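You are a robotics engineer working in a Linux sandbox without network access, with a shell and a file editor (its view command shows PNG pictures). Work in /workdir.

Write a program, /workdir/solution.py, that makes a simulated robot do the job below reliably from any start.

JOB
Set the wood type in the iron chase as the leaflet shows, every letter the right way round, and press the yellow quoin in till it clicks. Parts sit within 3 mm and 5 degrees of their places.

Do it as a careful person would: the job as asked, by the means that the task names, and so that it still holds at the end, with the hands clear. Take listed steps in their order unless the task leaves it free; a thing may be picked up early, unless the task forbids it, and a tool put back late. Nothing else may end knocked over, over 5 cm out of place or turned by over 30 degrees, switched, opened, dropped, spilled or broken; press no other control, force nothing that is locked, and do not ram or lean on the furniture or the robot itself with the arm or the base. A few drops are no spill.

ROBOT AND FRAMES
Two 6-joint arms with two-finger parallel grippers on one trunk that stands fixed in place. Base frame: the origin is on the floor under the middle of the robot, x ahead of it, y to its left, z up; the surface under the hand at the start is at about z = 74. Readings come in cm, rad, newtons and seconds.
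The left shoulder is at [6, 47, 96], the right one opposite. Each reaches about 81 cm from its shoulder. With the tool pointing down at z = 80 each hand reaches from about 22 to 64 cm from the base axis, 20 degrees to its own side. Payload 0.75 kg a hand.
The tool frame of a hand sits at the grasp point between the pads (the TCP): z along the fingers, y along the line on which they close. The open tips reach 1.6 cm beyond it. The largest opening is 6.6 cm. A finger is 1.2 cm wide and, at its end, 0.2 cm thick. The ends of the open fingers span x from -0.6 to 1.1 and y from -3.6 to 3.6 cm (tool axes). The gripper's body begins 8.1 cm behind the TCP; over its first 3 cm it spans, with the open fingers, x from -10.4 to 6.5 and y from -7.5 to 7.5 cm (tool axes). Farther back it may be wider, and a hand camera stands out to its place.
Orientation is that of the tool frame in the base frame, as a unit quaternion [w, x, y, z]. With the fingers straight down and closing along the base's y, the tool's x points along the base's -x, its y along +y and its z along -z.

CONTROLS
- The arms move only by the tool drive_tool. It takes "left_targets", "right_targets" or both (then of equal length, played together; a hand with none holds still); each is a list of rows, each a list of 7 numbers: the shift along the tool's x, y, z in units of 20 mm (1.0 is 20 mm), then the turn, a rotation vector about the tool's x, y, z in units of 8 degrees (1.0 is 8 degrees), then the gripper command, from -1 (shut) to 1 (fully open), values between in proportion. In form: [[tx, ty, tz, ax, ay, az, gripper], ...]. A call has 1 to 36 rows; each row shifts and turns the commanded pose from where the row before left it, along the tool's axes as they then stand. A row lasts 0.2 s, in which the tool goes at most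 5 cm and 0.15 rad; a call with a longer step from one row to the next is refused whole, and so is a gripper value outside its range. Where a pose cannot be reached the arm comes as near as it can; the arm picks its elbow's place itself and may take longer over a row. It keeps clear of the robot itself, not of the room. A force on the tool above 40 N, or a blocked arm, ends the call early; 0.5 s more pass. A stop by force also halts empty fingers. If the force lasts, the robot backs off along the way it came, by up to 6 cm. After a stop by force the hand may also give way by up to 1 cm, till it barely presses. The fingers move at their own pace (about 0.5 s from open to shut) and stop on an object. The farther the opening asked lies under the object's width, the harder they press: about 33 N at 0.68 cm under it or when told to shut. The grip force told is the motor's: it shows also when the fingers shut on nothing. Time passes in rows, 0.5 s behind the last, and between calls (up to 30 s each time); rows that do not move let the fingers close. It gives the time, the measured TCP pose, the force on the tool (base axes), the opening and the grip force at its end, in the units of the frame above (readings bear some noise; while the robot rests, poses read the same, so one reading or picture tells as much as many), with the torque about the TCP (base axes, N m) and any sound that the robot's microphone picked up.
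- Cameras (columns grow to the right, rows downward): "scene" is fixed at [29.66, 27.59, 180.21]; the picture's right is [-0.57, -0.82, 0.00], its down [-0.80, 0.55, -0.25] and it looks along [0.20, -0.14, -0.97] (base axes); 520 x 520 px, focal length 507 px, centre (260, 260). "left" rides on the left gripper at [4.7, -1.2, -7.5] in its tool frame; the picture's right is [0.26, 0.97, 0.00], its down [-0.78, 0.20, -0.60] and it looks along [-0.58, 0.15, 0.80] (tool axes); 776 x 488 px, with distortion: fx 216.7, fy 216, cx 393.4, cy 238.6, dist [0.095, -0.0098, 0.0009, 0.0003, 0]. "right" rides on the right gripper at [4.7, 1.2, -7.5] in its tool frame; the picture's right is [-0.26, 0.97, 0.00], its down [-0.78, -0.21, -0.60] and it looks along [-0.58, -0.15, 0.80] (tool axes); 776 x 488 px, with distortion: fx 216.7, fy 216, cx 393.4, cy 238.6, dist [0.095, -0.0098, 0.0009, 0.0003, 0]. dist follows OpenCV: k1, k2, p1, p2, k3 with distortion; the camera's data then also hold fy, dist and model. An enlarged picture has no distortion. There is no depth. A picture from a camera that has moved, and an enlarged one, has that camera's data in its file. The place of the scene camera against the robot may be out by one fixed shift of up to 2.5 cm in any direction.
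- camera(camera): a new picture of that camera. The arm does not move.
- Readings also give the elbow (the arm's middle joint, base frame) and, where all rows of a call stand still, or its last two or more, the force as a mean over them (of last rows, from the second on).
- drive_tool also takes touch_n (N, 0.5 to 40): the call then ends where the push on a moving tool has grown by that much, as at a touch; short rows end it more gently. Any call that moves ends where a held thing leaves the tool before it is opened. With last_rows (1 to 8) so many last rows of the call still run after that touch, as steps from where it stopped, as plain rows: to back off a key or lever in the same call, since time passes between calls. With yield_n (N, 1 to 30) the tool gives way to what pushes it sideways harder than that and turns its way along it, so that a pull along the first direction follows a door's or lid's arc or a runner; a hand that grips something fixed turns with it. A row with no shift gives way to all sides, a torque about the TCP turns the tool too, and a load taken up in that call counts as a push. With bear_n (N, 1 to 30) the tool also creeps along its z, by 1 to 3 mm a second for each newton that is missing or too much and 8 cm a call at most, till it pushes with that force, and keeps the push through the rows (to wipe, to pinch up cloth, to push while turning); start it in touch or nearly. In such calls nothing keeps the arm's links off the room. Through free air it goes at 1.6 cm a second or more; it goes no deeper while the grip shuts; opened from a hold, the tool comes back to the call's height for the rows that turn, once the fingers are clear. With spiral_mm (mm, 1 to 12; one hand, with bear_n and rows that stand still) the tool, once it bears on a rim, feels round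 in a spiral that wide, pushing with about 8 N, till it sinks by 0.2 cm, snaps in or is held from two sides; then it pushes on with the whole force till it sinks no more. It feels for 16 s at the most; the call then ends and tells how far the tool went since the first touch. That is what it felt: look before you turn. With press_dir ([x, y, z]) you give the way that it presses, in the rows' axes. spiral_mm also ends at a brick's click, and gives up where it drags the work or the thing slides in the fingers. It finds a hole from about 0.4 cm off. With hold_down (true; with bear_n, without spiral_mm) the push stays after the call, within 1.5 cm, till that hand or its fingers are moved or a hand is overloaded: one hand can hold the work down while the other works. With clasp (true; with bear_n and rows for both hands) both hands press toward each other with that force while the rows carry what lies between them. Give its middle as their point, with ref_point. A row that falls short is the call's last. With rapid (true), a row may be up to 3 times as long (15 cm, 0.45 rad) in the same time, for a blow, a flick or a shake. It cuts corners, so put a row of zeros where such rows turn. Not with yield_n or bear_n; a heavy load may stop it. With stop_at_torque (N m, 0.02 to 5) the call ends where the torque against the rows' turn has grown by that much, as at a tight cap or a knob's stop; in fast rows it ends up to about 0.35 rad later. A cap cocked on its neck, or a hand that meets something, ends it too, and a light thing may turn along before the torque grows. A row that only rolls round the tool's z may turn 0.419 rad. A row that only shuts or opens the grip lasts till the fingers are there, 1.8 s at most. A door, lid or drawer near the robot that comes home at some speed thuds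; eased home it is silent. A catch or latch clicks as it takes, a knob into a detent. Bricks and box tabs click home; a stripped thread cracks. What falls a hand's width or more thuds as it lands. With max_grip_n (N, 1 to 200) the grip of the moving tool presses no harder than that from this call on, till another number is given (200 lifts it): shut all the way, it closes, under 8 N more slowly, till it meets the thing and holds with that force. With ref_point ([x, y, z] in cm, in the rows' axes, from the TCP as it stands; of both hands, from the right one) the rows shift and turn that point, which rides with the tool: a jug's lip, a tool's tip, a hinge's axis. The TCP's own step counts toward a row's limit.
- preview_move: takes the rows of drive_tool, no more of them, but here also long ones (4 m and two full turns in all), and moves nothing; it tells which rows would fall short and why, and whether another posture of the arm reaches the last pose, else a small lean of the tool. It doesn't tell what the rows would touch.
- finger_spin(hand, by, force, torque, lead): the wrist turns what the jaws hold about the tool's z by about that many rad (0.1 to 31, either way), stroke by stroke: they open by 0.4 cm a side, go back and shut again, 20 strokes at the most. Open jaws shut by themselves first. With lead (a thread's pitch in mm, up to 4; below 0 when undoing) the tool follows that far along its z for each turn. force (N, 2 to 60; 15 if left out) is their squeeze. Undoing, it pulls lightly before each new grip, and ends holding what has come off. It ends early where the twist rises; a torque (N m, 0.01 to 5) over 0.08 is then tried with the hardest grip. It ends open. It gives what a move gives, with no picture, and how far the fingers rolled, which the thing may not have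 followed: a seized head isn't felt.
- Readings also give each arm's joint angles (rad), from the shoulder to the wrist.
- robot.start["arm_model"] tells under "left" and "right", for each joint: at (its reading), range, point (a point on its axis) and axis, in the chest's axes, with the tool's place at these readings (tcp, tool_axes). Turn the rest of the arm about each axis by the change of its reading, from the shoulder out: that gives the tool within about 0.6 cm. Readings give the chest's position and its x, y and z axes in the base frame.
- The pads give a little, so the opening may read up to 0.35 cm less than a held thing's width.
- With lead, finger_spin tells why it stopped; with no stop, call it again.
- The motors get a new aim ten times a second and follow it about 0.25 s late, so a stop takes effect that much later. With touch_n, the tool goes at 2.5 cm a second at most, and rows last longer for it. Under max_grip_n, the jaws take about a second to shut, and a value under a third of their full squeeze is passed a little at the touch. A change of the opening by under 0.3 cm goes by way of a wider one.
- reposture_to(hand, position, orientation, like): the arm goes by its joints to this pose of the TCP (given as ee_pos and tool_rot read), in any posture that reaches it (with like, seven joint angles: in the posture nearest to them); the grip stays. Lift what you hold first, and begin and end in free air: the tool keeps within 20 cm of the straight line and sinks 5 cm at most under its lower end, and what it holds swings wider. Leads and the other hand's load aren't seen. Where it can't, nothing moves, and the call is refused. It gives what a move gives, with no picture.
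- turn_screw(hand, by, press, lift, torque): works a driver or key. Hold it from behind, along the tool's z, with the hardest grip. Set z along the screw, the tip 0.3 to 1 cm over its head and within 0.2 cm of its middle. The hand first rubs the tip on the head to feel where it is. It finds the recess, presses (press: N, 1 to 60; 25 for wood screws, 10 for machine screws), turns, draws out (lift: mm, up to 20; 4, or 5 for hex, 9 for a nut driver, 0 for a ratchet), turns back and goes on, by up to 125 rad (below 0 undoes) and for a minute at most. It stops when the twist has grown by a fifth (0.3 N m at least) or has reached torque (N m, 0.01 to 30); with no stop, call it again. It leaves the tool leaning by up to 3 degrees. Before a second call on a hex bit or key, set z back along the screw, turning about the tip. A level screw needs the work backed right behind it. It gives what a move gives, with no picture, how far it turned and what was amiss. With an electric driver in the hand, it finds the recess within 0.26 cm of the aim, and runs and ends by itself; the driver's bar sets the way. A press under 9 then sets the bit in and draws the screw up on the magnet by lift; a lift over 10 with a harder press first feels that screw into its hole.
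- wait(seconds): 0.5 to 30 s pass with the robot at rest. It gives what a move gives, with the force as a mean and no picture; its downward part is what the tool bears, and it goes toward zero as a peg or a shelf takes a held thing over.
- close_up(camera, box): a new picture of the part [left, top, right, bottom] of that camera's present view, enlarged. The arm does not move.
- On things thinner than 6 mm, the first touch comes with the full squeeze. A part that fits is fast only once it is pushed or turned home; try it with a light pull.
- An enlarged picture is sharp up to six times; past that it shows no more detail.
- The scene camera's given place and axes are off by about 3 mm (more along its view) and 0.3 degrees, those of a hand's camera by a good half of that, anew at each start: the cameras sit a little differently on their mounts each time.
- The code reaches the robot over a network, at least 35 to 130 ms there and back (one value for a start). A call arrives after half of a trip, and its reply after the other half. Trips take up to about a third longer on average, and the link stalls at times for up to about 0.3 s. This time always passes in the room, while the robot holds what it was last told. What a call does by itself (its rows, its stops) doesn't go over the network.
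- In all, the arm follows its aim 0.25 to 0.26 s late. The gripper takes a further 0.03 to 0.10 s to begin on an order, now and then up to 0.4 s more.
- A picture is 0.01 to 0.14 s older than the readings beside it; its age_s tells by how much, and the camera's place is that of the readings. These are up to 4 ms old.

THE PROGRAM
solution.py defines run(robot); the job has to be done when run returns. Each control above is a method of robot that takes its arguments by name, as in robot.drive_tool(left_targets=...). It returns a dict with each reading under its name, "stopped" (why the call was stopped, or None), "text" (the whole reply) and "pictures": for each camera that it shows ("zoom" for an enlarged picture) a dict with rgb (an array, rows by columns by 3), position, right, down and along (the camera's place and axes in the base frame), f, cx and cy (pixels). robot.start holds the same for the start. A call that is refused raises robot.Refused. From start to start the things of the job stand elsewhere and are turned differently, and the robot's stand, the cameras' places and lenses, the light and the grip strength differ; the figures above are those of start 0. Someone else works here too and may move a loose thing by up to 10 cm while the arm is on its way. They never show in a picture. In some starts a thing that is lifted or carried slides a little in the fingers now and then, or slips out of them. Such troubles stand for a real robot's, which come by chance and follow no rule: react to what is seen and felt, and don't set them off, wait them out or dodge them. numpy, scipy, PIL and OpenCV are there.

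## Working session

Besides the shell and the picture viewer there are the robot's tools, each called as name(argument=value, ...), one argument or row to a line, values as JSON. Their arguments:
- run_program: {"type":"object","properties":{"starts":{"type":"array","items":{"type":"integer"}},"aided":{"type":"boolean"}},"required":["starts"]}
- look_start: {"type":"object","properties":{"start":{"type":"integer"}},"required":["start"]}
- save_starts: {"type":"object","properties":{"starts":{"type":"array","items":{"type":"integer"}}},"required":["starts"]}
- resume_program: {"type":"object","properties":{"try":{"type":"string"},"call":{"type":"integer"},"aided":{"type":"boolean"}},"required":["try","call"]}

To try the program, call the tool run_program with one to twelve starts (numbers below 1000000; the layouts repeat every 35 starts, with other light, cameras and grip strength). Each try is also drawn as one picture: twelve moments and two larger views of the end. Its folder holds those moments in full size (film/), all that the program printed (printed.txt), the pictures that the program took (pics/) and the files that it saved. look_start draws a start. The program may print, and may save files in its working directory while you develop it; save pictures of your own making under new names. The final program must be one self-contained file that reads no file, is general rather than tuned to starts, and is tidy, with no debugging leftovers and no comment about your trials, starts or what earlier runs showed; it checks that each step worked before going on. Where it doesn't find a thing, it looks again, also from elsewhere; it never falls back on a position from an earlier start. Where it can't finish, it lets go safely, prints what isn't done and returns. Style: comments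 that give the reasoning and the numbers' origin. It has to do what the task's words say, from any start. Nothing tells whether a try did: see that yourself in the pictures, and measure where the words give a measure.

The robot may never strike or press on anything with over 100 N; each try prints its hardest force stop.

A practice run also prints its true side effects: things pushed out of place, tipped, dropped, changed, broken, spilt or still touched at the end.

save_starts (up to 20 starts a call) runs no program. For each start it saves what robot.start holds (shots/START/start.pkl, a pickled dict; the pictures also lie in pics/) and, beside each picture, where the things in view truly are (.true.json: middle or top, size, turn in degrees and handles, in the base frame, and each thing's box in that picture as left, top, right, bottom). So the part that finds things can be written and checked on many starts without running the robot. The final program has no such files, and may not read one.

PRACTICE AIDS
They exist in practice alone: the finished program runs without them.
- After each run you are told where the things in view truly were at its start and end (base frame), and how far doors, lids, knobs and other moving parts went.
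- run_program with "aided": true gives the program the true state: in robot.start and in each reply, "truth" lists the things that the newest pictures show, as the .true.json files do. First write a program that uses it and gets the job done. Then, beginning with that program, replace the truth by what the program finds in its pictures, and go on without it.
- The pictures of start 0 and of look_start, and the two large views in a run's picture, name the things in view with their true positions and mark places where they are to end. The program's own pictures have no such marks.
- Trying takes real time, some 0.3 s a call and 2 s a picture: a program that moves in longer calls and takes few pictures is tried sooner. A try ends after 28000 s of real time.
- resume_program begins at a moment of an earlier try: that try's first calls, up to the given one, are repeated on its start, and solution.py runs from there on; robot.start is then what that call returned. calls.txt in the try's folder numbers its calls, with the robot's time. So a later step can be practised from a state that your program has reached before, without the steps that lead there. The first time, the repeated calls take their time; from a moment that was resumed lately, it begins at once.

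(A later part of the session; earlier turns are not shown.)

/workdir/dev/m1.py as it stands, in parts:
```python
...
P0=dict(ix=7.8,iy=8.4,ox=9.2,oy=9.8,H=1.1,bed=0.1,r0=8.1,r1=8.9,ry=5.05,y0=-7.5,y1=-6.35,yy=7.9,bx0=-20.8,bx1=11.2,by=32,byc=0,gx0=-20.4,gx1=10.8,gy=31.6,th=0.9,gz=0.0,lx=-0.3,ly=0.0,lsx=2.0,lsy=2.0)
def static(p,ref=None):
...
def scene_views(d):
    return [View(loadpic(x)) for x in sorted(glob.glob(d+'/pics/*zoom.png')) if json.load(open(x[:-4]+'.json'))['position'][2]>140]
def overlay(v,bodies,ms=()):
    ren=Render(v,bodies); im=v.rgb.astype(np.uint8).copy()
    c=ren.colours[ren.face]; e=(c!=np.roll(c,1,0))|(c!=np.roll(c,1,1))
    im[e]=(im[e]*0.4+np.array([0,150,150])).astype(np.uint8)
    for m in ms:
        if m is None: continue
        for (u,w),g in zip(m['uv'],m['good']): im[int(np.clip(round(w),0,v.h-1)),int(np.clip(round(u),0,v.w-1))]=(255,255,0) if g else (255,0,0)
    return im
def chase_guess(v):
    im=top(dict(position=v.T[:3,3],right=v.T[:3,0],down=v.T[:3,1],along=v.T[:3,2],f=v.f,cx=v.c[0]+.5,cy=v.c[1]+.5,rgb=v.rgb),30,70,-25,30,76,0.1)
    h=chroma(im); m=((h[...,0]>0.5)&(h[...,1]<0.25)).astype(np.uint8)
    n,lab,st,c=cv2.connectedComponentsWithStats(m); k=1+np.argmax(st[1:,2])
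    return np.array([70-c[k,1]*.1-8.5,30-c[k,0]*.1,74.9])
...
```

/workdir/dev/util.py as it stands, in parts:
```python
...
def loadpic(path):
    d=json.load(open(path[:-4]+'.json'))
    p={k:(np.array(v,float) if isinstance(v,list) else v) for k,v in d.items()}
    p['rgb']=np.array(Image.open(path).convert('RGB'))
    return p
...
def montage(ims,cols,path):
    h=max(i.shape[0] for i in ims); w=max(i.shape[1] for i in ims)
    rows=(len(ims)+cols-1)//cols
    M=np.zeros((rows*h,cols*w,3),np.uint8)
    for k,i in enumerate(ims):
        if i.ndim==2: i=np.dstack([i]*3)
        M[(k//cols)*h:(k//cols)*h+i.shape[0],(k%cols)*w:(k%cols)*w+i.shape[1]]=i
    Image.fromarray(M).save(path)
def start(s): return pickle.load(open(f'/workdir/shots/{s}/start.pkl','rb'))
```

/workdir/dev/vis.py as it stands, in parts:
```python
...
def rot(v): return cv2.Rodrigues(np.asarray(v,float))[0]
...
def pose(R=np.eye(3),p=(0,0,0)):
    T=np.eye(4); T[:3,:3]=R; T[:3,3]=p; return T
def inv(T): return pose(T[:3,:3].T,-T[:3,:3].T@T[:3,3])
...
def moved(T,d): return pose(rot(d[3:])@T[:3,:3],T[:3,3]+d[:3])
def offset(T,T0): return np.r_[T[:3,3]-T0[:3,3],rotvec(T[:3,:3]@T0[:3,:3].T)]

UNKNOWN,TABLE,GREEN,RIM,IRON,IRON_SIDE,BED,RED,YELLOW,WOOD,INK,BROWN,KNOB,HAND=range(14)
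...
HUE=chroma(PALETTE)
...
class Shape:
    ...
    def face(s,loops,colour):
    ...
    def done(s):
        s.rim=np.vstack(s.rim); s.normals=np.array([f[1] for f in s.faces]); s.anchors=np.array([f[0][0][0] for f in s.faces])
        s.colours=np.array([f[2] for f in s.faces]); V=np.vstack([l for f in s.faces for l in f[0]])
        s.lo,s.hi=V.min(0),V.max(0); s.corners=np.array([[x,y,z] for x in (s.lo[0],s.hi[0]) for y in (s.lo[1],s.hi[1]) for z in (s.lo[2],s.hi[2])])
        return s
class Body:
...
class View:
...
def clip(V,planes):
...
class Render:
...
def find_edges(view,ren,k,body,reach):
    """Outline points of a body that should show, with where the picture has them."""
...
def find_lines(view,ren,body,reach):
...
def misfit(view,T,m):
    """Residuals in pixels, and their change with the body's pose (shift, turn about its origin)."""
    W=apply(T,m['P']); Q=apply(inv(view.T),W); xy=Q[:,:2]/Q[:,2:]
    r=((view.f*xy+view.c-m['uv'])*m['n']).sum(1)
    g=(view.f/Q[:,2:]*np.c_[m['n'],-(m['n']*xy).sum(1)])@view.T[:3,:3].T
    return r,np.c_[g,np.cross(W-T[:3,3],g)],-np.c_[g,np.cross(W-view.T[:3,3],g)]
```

View /workdir/pics/a.png

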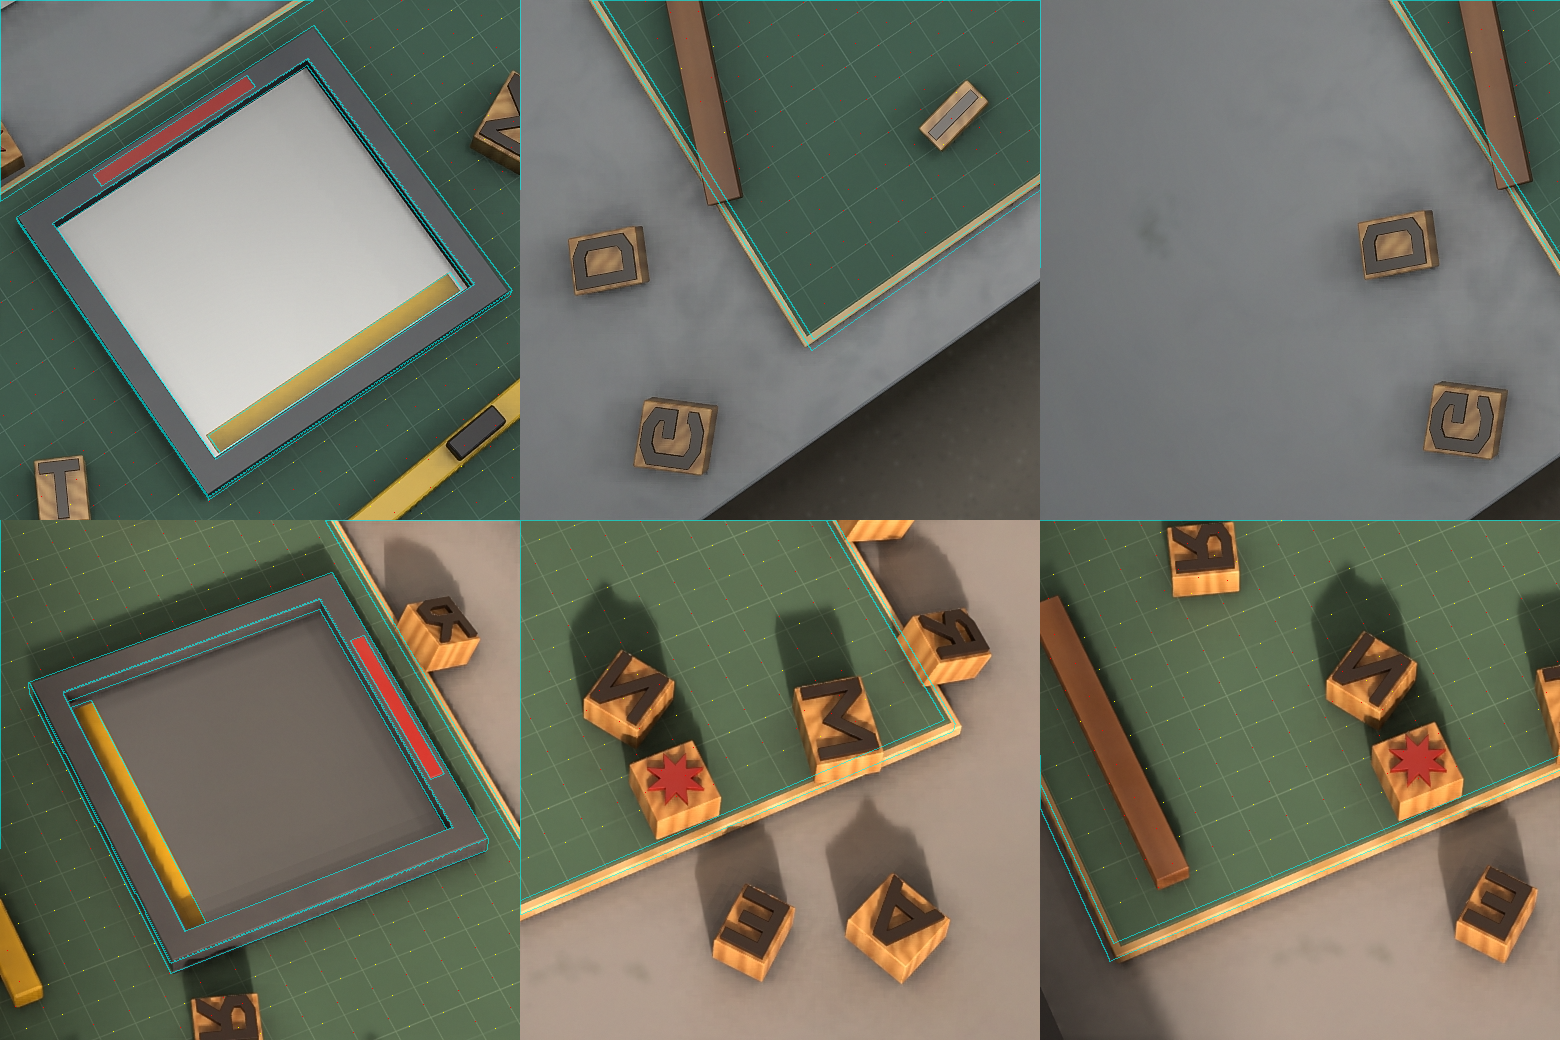

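```bash
cd /workdir; cat >> dev/vis.py <<'EOF'
def finger_shape(side,pad=0.0):
    """One finger, tip edge's inner side at y=0; cross-sections (z, x0, x1, inner y, outer y)."""
    cuts=[(1.6+pad,-0.58,0.58,0,0.18),(-3.2,-2.25,1.65,0.33,2.1),(-4.6,-2.75,2.6,0.42,2.45),(-5.4,-2.8,2.85,0.48,2.5),(-8.1,-2.1,2.1,0.5,2.55)]
    rings=[[(a-pad,side*(i-pad),z),(b+pad,side*(i-pad),z),(b+pad,side*(o+pad),z),(a-pad,side*(o+pad),z)][::side] for z,a,b,i,o in cuts]
    s=Shape(); s.face([rings[0]],HAND)
    for u,v in zip(rings,rings[1:]):
        for i in range(4):
            s.face([[u[i],u[i-1],v[i-1]]],HAND); s.face([[u[i],v[i-1],v[i]]],HAND)
    return s.done()
FINGER={k:finger_shape(k,0.12) for k in (1,-1)}
def fingers(tool,gap): return [Body(FINGER[k],tool@pose(p=(0,k*gap/2,0))) for k in (1,-1)]
def tukey(r,c): return np.clip(1-(r/c)**2,0,None)**2
EOF
cat > dev/m2.py <<'EOF'
from m1 import *
import os,re
def quat(q): return Rotation.from_quat([q[1],q[2],q[3],q[0]]).as_matrix()
def mount(s,h):
    st=start(s); p=st['pictures'][h]; v=View(p)
    return inv(pose(quat(st[h+'_tool_rot']),st[h+'_ee_pos']))@v.T
def hand_views(d,s):
    out=[]
    for x in sorted(glob.glob(d+'/pics/*zoom.png')):
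        p=loadpic(x)
        if p['position'][2]<140: v=View(p); v.name=x; v.T0=v.T.copy(); out.append(v)
    for i,v in enumerate(out): v.hand='left' if i<19 else 'right'; v.M=mount(s,v.hand)
    return out
def measure(v,b,reach,lines=True):
    bodies=[b]+(fingers(v.T@inv(v.M),6.6) if hasattr(v,'M') else [])
    ren=Render(v,bodies)
    return find_edges(v,ren,0,b,reach),find_lines(v,ren,b,min(reach,4)) if lines else None
def locate(vs,b,reaches,sig):
    T0=vs[0].T.copy()
    for reach in reaches:
        ms=[(v,m) for v in vs for m in measure(v,b,reach,reach<=6) if m is not None]
        for it in range(5):
            H=np.diag(1/sig**2); g=-H@offset(vs[0].T,T0); n=0; tot=0; ss=0
            for v,m in ms:
                r,_,J=misfit(v,b.T,m); w=m['good']*tukey(r,max(1.5,reach*1.3*0.7**it)); H=H+J.T@(J*w[:,None]); g=g-J.T@(w*r); n+=(w>0).sum(); tot+=len(r); ss+=(w*r*r).sum()
            T=moved(vs[0].T,np.linalg.solve(H,g))
            for v in vs: v.T=T
    return n/max(tot,1),np.sqrt(ss/max(n,1)),n
def coarse(v,b):
    bodies=[b]+fingers(v.T@inv(v.M),6.6)
    ren=Render(v,bodies); c=ren.colours[ren.face]
    syn=cv2.resize(HUE[c][...,:2],None,fx=.25,fy=.25,interpolation=cv2.INTER_AREA); img=cv2.resize(v.hue[...,:2],None,fx=.25,fy=.25,interpolation=cv2.INTER_AREA)
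    hm=cv2.dilate(cv2.resize((c==HAND).astype(np.uint8),syn.shape[1::-1]),np.ones((3,3),np.uint8))>0
    hp=lambda a:(a-cv2.GaussianBlur(a,(0,0),6))*~hm[...,None]
    R=22; sc=cv2.matchTemplate(cv2.copyMakeBorder(hp(img),R,R,R,R,cv2.BORDER_CONSTANT),hp(syn),cv2.TM_CCORR)
    y,x=np.unravel_index(sc.argmax(),sc.shape); dx,dy=(x-R)*4/v.f,(y-R)*4/v.f
    v.T=v.T@pose(rot([dy,-dx,0]))
def bundle(groups,p,free):
    for it in range(3):
        sh=static(p); dP={}; dL={}
        for k in free:
            s2=static({**p,k:p[k]+1e-5}); dP[k]=(s2.rim[:,:3]-sh.rim[:,:3])/1e-5; dL[k]=(s2.lines[:,:3]-sh.lines[:,:3])/1e-5
        H=np.eye(len(free))*1; g=np.zeros(len(free))
        for vs,b in groups:
            b.shape=sh; locate(vs,b,[5 if it==0 else 3],np.array([2,2,2,.02,.02,.02]))
            A=np.zeros((6+len(free),)*2); y=np.zeros(6+len(free)); A[:6,:6]=np.diag(1/np.array([2,2,2,.02,.02,.02])**2)
            for v in vs:
                for m,D in zip(measure(v,b,5),(dP,dL)):
                    if m is None: continue
                    r,Jb,Jc=misfit(v,b.T,m); w=m['good']*tukey(r,5 if it==0 else 2)
                    J=np.c_[Jc,np.stack([(Jb[:,:3]*D[k][m['idx']]).sum(1) for k in free],1)]
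                    A+=J.T@(J*w[:,None]); y-=J.T@(w*r)
            K=A[6:,:6]@np.linalg.inv(A[:6,:6]); H+=A[6:,6:]-K@A[:6,6:]; g+=y[6:]-K@y[:6]
        d=np.linalg.solve(H,g)
        for k,x in zip(free,d): p[k]+=x
        print({k:round(float(p[k]),3) for k in free})
    return p
if __name__=='__main__':
    p=dict(P0); p.update(lx=-0.2,ly=1.0)
    S=(0,4,5,15,20,24,26,29); groups=[]
    for s in S:
        vs=scene_views(f'runs/008_start{s}'); b=Body(static(p),pose(p=chase_guess(vs[0]))); T0=vs[0].T
        print(s,b.T[:3,3],locate(vs,b,[12,7,7],np.array([2,2,2,.01,.01,.01])),offset(vs[0].T,T0)); groups.append((vs,b))
    p=bundle(groups,p,[k for k in p if k not in('gz','lsx','lsy','th')])
    pickle.dump((p,[(vs[0].T,b.T) for vs,b in groups]),open('dev/static.pkl','wb'))
EOF
time python3 dev/m2.py 2>&1 | grep -v -i warn
```

```text
  L=np.log(np.asarray(rgb,np.float32)+10)
0 [52.65   9.106 74.9  ] (np.float64(0.7233898305084746), np.float64(0.5314348345898031), np.int64(2134)) [ 1.033 -0.918  0.15   0.006  0.012  0.003]
4 [46.271  5.472 74.9  ] (np.float64(0.7194382381104373), np.float64(0.500866801198318), np.int64(2254)) [ 0.124 -0.027 -0.326  0.003  0.003 -0.003]
5 [48.05  13.406 74.9  ] (np.float64(0.7482251521298174), np.float64(0.5424319551249795), np.int64(2951)) [-1.944 -0.744  0.028  0.006 -0.015  0.004]
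15 [46.331  4.621 74.9  ] (np.float64(0.6485180412371134), np.float64(0.524405797349655), np.int64(2013)) [ 0.941 -0.192  0.495  0.002  0.012 -0.   ]
20 [43.839 -0.325 74.9  ] (np.float64(0.7462630792227205), np.float64(0.5174143605971315), np.int64(1997)) [ 0.738 -0.065  0.173  0.002  0.008 -0.005]
24 [49.3    3.011 74.9  ] (np.float64(0.7314741035856573), np.float64(0.5659212487414985), np.int64(1836)) [ 0.882 -0.902 -0.412  0.006  0.007  0.   ]
26 [42.8    2.244 74.9  ] (np.float64(0.6014430014430014), np.float64(0.5456545645685674), np.int64(2084)) [ 0.892  0.57   0.368 -0.002  0.008 -0.   ]
29 [ 44.713 -10.015  74.9  ] (np.float64(0.6861035422343325), np.float64(0.5572328708190236), np.int64(2518)) [-0.08   0.146 -0.069  0.001  0.     0.001]
{'ix': 7.709, 'iy': 8.348, 'ox': 9.099, 'oy': 9.724, 'H': 1.249, 'bed': 0.105, 'r0': 7.996, 'r1': 8.801, 'ry': 5.031, 'y0': -7.43, 'y1': -6.293, 'yy': 7.912, 'bx0': -20.604, 'bx1': 11.36, 'by': 32.022, 'byc': -0.031, 'gx0': -20.203, 'gx1': 11.001, 'gy': 31.653, 'lx': -0.09, 'ly': 0.929}
{'ix': 7.696, 'iy': 8.332, 'ox': 9.077, 'oy': 9.694, 'H': 1.281, 'bed': 0.118, 'r0': 7.977, 'r1': 8.782, 'ry': 5.024, 'y0': -7.422, 'y1': -6.273, 'yy': 7.904, 'bx0': -20.565, 'bx1': 11.378, 'by': 32.022, 'byc': -0.026, 'gx0': -20.171, 'gx1': 11.023, 'gy': 31.656, 'lx': -0.068, 'ly': 0.926}
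{'ix': 7.692, 'iy': 8.325, 'ox': 9.07, 'oy': 9.684, 'H': 1.299, 'bed': 0.139, 'r0': 7.976, 'r1': 8.78, 'ry': 5.019, 'y0': -7.425, 'y1': -6.269, 'yy': 7.9, 'bx0': -20.555, 'bx1': 11.385, 'by': 32.023, 'byc': -0.021, 'gx0': -20.16, 'gx1': 11.03, 'gy': 31.657, 'lx': -0.058, 'ly': 0.922}
real	0m15.693s
user	0m11.597s
sys	0m0.664s
```

```bash
cd /workdir; cat > dev/m3.py <<'EOF'
from m2 import *
import warnings; warnings.simplefilter('ignore')
p,Ts=pickle.load(open('dev/static.pkl','rb')); S=(0,4,5,15,20,24,26,29)
groups=[]; hv=[]; sh=static(p)
for s,(Tc,Tb) in zip(S,Ts):
    vs=scene_views(f'runs/008_start{s}'); b=Body(sh,Tb)
    for v in vs: v.T=Tc
    groups.append((vs,b)); res=[]
    for v in hand_views(f'runs/008_start{s}',s):
        coarse(v,b); q=locate([v],b,[25,14,8,5,3],np.array([2,2,2,.1,.1,.1])); res.append('%.2f'%q[0])
        v.q=q; v.s=s; v.b=b; hv.append(v)
    print(s,' '.join(res))
good=[v for v in hv if v.q[0]>0.55]
free=[k for k in p if k not in('gz','by')]
p=bundle(groups+[([v],v.b) for v in good[::2]],p,free); p=bundle(groups+[([v],v.b) for v in good[::2]],p,free)
for v in hv: v.q=locate([v],v.b,[5,3],np.array([2,2,2,.1,.1,.1]))
pickle.dump((p,[(vs[0].T,b.T) for vs,b in groups]),open('dev/static2.pkl','wb'))
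pickle.dump([(v.s,v.hand,v.name,v.T0,v.T,v.M,v.q) for v in hv],open('dev/hv.pkl','wb'))
v=sorted(hv,key=lambda v:v.q[0]); 
montage([overlay(x,[x.b]+fingers(x.T@inv(x.M),6.6),measure(x,x.b,3)) for x in (v[0],v[20],v[100],v[-1])],2,'pics/a.png')
EOF
time python3 dev/m3.py
```

```text
0 0.59 0.47 0.76 0.77 0.77 0.77 0.85 0.78 0.42 0.74 0.72 0.74 0.73 0.75 0.45 0.73 0.78 0.73 0.72 0.73 0.37 0.42 0.37
4 0.43 0.74 0.74 0.72 0.74 0.74 0.86 0.80 0.79 0.29 0.50 0.31
5 0.50 0.65 0.64 0.64 0.68 0.67 0.71 0.61 0.60 0.47 0.47 0.48 0.49 0.47 0.75 0.27 0.76 0.66 0.61 0.70 0.75 0.74 0.73 0.75 0.74 0.64 0.75 0.74 0.62 0.61 0.64 0.63 0.64 0.67 0.63 0.66 0.31 0.65
15 0.71 0.60 0.57 0.66 0.64 0.63 0.77 0.75 0.81 0.64 0.66 0.66 0.65 0.66 0.35 0.29 0.72 0.72 0.68 0.37 0.50 0.50 0.51 0.24 0.24 0.31 0.42 0.73 0.66 0.65 0.65 0.65 0.65 0.37 0.52 0.60 0.52 0.17
20 0.53 0.76 0.76 0.76 0.76 0.76 0.78 0.75 0.78 0.77 0.79 0.80 0.80 0.80 0.25 0.73 0.73 0.72 0.77 0.78 0.44 0.46 0.50 0.42 0.41 0.77 0.44 0.76 0.67 0.67 0.65
24 0.66 0.36 0.60 0.56 0.63 0.68 0.67 0.65 0.68 0.77 0.76 0.78 0.78 0.78 0.42 0.67 0.75 0.21 0.73 0.35 0.36 0.61 0.25 0.44 0.57 0.24 0.40 0.64 0.55 0.54 0.51 0.52 0.53 0.40 0.75 0.19 0.13 0.64
26 0.77 0.73 0.73 0.74 0.72 0.73 0.71 0.57 0.54 0.75 0.72 0.70 0.71 0.70 0.76 0.45 0.42 0.69 0.56 0.57 0.49 0.44 0.51 0.44 0.43 0.75 0.64 0.59 0.58 0.56 0.53
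29 0.68 0.41 0.68 0.67 0.69 0.69 0.21 0.69 0.52 0.65 0.64 0.65 0.63 0.65 0.69 0.67 0.78 0.75 0.81 0.77 0.74 0.72 0.73 0.72 0.71 0.73 0.79 0.19 0.34 0.33 0.34 0.33 0.35 0.30 0.71 0.12 0.73 0.08
{'ix': 7.706, 'iy': 8.312, 'ox': 9.072, 'oy': 9.693, 'H': 1.324, 'bed': 0.163, 'r0': 7.999, 'r1': 8.811, 'ry': 5.02, 'y0': -7.444, 'y1': -6.262, 'yy': 7.887, 'bx0': -20.531, 'bx1': 11.385, 'byc': -0.014, 'gx0': -20.144, 'gx1': 11.028, 'gy': 31.657, 'th': 1.016, 'lx': -0.043, 'ly': 0.859, 'lsx': 1.999, 'lsy': 2.001}
{'ix': 7.703, 'iy': 8.305, 'ox': 9.071, 'oy': 9.685, 'H': 1.383, 'bed': 0.228, 'r0': 7.997, 'r1': 8.808, 'ry': 5.017, 'y0': -7.447, 'y1': -6.262, 'yy': 7.879, 'bx0': -20.523, 'bx1': 11.419, 'byc': -0.008, 'gx0': -20.14, 'gx1': 11.063, 'gy': 31.657, 'th': 0.981, 'lx': -0.025, 'ly': 0.852, 'lsx': 2.001, 'lsy': 2.001}
{'ix': 7.698, 'iy': 8.298, 'ox': 9.068, 'oy': 9.68, 'H': 1.434, 'bed': 0.283, 'r0': 7.996, 'r1': 8.808, 'ry': 5.015, 'y0': -7.444, 'y1': -6.26, 'yy': 7.873, 'bx0': -20.516, 'bx1': 11.449, 'byc': 0.0, 'gx0': -20.133, 'gx1': 11.093, 'gy': 31.655, 'th': 0.951, 'lx': -0.007, 'ly': 0.846, 'lsx': 2.003, 'lsy': 2.001}
{'ix': 7.693, 'iy': 8.294, 'ox': 9.063, 'oy': 9.679, 'H': 1.439, 'bed': 0.285, 'r0': 7.996, 'r1': 8.811, 'ry': 5.014, 'y0': -7.436, 'y1': -6.257, 'yy': 7.872, 'bx0': -20.514, 'bx1': 11.45, 'byc': 0.001, 'gx0': -20.129, 'gx1': 11.093, 'gy': 31.655, 'th': 0.981, 'lx': -0.004, 'ly': 0.745, 'lsx': 2.002, 'lsy': 1.999}
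{'ix': 7.693, 'iy': 8.292, 'ox': 9.065, 'oy': 9.677, 'H': 1.464, 'bed': 0.314, 'r0': 7.996, 'r1': 8.81, 'ry': 5.013, 'y0': -7.44, 'y1': -6.258, 'yy': 7.87, 'bx0': -20.511, 'bx1': 11.467, 'byc': 0.005, 'gx0': -20.128, 'gx1': 11.11, 'gy': 31.653, 'th': 0.935, 'lx': 0.004, 'ly': 0.727, 'lsx': 2.003, 'lsy': 1.999}
{'ix': 7.693, 'iy': 8.291, 'ox': 9.065, 'oy': 9.677, 'H': 1.473, 'bed': 0.324, 'r0': 7.996, 'r1': 8.809, 'ry': 5.013, 'y0': -7.44, 'y1': -6.258, 'yy': 7.87, 'bx0': -20.51, 'bx1': 11.472, 'byc': 0.006, 'gx0': -20.128, 'gx1': 11.116, 'gy': 31.652, 'th': 0.925, 'lx': 0.007, 'ly': 0.691, 'lsx': 2.004, 'lsy': 1.997}
real	2m10.098s
user	1m45.305s
sys	0m5.199s
```

View /workdir/pics/a.png

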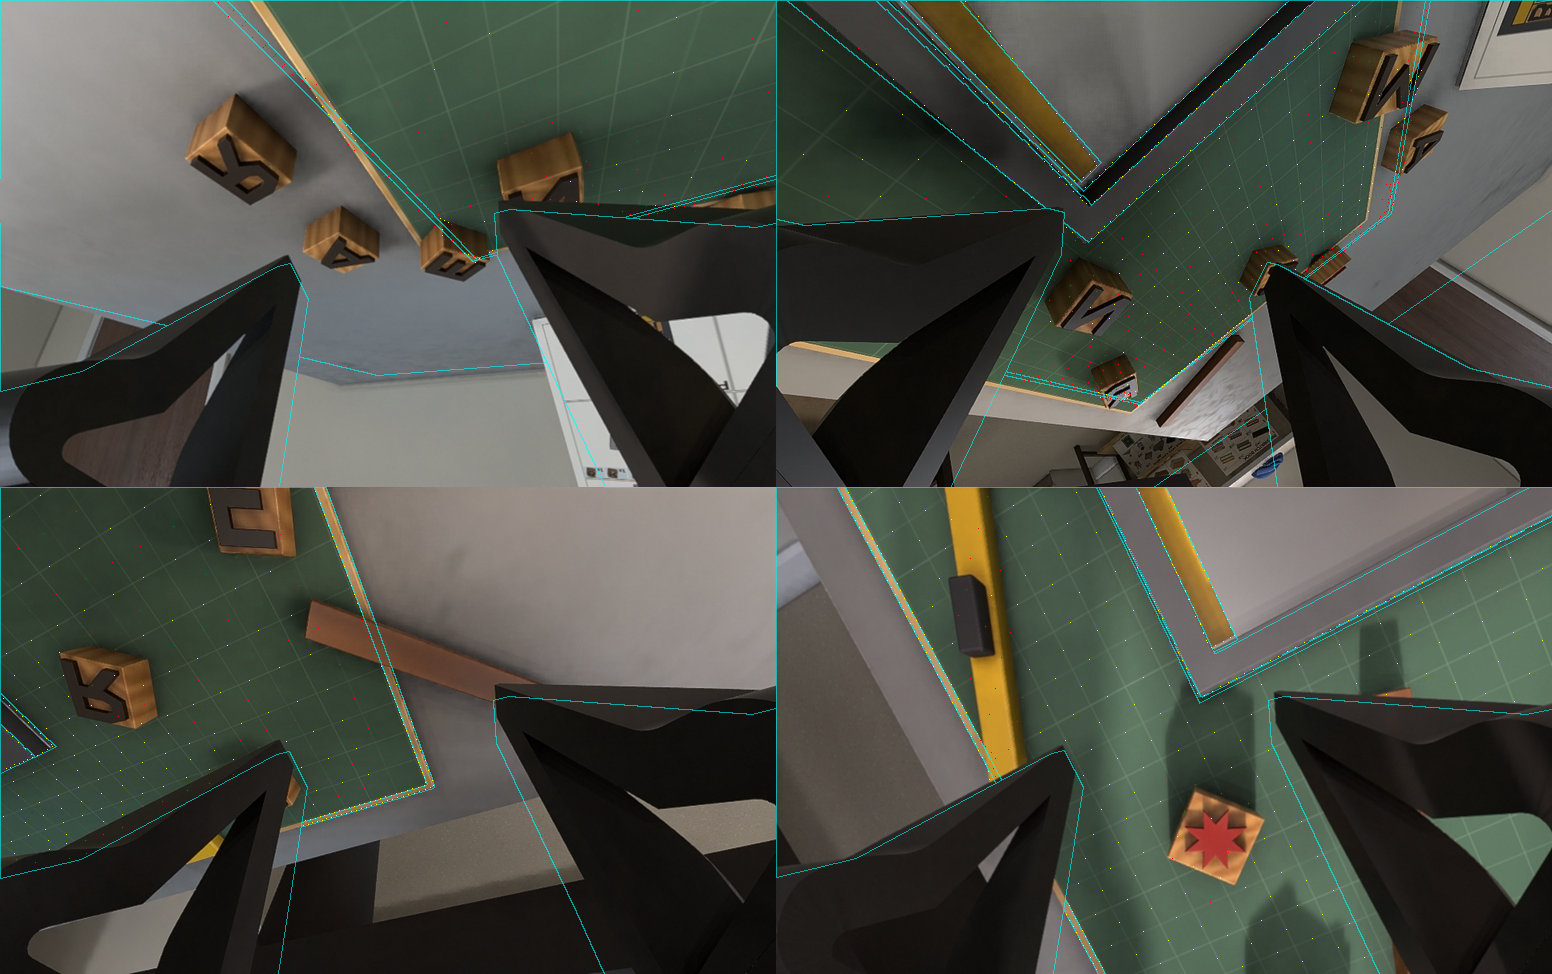

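```bash
cd /workdir; ls; ls dev runs; wc -l dev/*.py; cat dev/lib.py
```

```text
dev
pics
runs
shots
solution.py
start0
dev:
__pycache__
a1.py
a2.py
a3.py
a4.py
collect.py
hv.pkl
lib.py
m1.py
m2.py
m3.py
static.pkl
static2.pkl
util.py
vis.py

runs:
002_start1
004_start0
005_start0
006_start0
006_start26
006_start29
007_start0
008_start0
008_start15
008_start20
008_start24
008_start26
008_start29
008_start4
008_start5
   18 dev/a1.py
   25 dev/a2.py
   18 dev/a3.py
    8 dev/a4.py
   62 dev/collect.py
   60 dev/lib.py
   38 dev/m1.py
   65 dev/m2.py
   20 dev/m3.py
   28 dev/util.py
  161 dev/vis.py
  503 total
import numpy as np, pickle, time
from scipy.spatial.transform import Rotation as Rot
def quat(q): return Rot.from_quat([q[1],q[2],q[3],q[0]]).as_matrix()
def rv(v): return Rot.from_rotvec(v).as_matrix()
def logR(R): return Rot.from_matrix(R).as_rotvec()
def Rx(a): c,s=np.cos(a),np.sin(a); return np.array([[1,0,0],[0,c,-s],[0,s,c]])
def Ry(a): c,s=np.cos(a),np.sin(a); return np.array([[c,0,s],[0,1,0],[-s,0,c]])
def Rz(a): c,s=np.cos(a),np.sin(a); return np.array([[c,-s,0],[s,c,0],[0,0,1]])
DOWN=np.diag([-1.,1,-1])
L1=np.hypot(30,5.955); B1=np.arctan2(5.955,30); L2=30.0; L3=19.98
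EZ=np.array([0,0,1.])
class Arm:
    """q = heading, shoulder, elbow, forearm roll, wrist pitch, roll: all right-handed (own convention)"""
    def __init__(s,robot,name,log):
        s.robot=robot; s.name=name; s.sg=1 if name=='left' else -1; s.log=log
        s.S=np.array([6,47.*s.sg,96]); s.grip=1.0
        s.read(robot.start); s.cp,s.cR=s.p.copy(),s.R.copy()
    def read(s,r):
        s.p=np.array(r[s.name+'_ee_pos']); s.R=quat(r[s.name+'_tool_rot']); s.r=r
        s.q=s.ik(s.p,s.R); s.gap=r[s.name+'_finger_gap']; s.F=np.array(r[s.name+'_wrist_force'])
    def fk(s,q):
        A=Rz(q[0]); E=s.S+A@Ry(q[1]+B1)@EZ*L1
        F=A@Ry(q[1]+q[2]); W=E+F@EZ*L2
        R=F@Rz(q[3])@Ry(q[4])@Rz(q[5])
        return W+R[:,2]*L3,R
    def ik(s,p,R):
        d=p-R[:,2]*L3-s.S; r=np.hypot(d[0],d[1]); D=np.hypot(r,d[2])
        c=(D*D-L1*L1-L2*L2)/(2*L1*L2)
        if c>1: return None
        e=np.arccos(c); q0=np.arctan2(d[1],d[0])
        a=np.arctan2(r,d[2])-np.arctan2(L2*np.sin(e),L1+L2*c)
        q1=a-B1; q2=e+B1
        M=(Rz(q0)@Ry(q1+q2)).T@R
        return np.array([q0,q1,q2,np.arctan2(M[1,2],M[0,2]),np.arccos(np.clip(M[2,2],-1,1)),np.arctan2(M[2,1],-M[2,0])])
    def rows(s,poses,grip):
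        out=[];p,R=s.cp,s.cR
        for p2,R2 in poses:
            out.append([*(R.T@(p2-p)/2),*(logR(R.T@R2)/np.radians(8)),grip]); p,R=p2,R2
        return [[float(x) for x in r] for r in out]
    def play(s,poses,grip=None,**kw):
        if grip is not None: s.grip=grip
        for i in range(0,len(poses),36):
            part=poses[i:i+36]
            r=s.robot.drive_tool(**{s.name+'_targets':s.rows(part,s.grip)},**kw)
            s.cp,s.cR=part[-1]; s.read(r)
            s.log.append(('move',s.name,s.cp,s.cR,s.grip,{k:v for k,v in r.items() if k!='pictures'}))
            if r['stopped']:
                print('stopped',r['stopped']); s.cp,s.cR=s.p.copy(),s.R.copy(); break
        return r
    def line(s,p,R,step=4.0,turn=0.14,**kw):
        p=np.array(p,float); w=logR(s.cR.T@R)
        n=int(max(1,np.ceil(np.linalg.norm(p-s.cp)/step),np.ceil(np.linalg.norm(w)/turn)))
        return s.play([(s.cp+(p-s.cp)*k/n,s.cR@rv(w*k/n)) for k in range(1,n+1)],**kw)
    def joint(s,q,**kw):
        q0=s.ik(s.cp,s.cR); n=1
        while True:
            P=[s.fk(q0+(q-q0)*k/n) for k in range(n+1)]
            if all(np.linalg.norm(a[0]-b[0])<4.5 and np.linalg.norm(logR(a[1].T@b[1]))<0.145 for a,b in zip(P,P[1:])): break
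            n+=1
        return s.play(P[1:],**kw)
```

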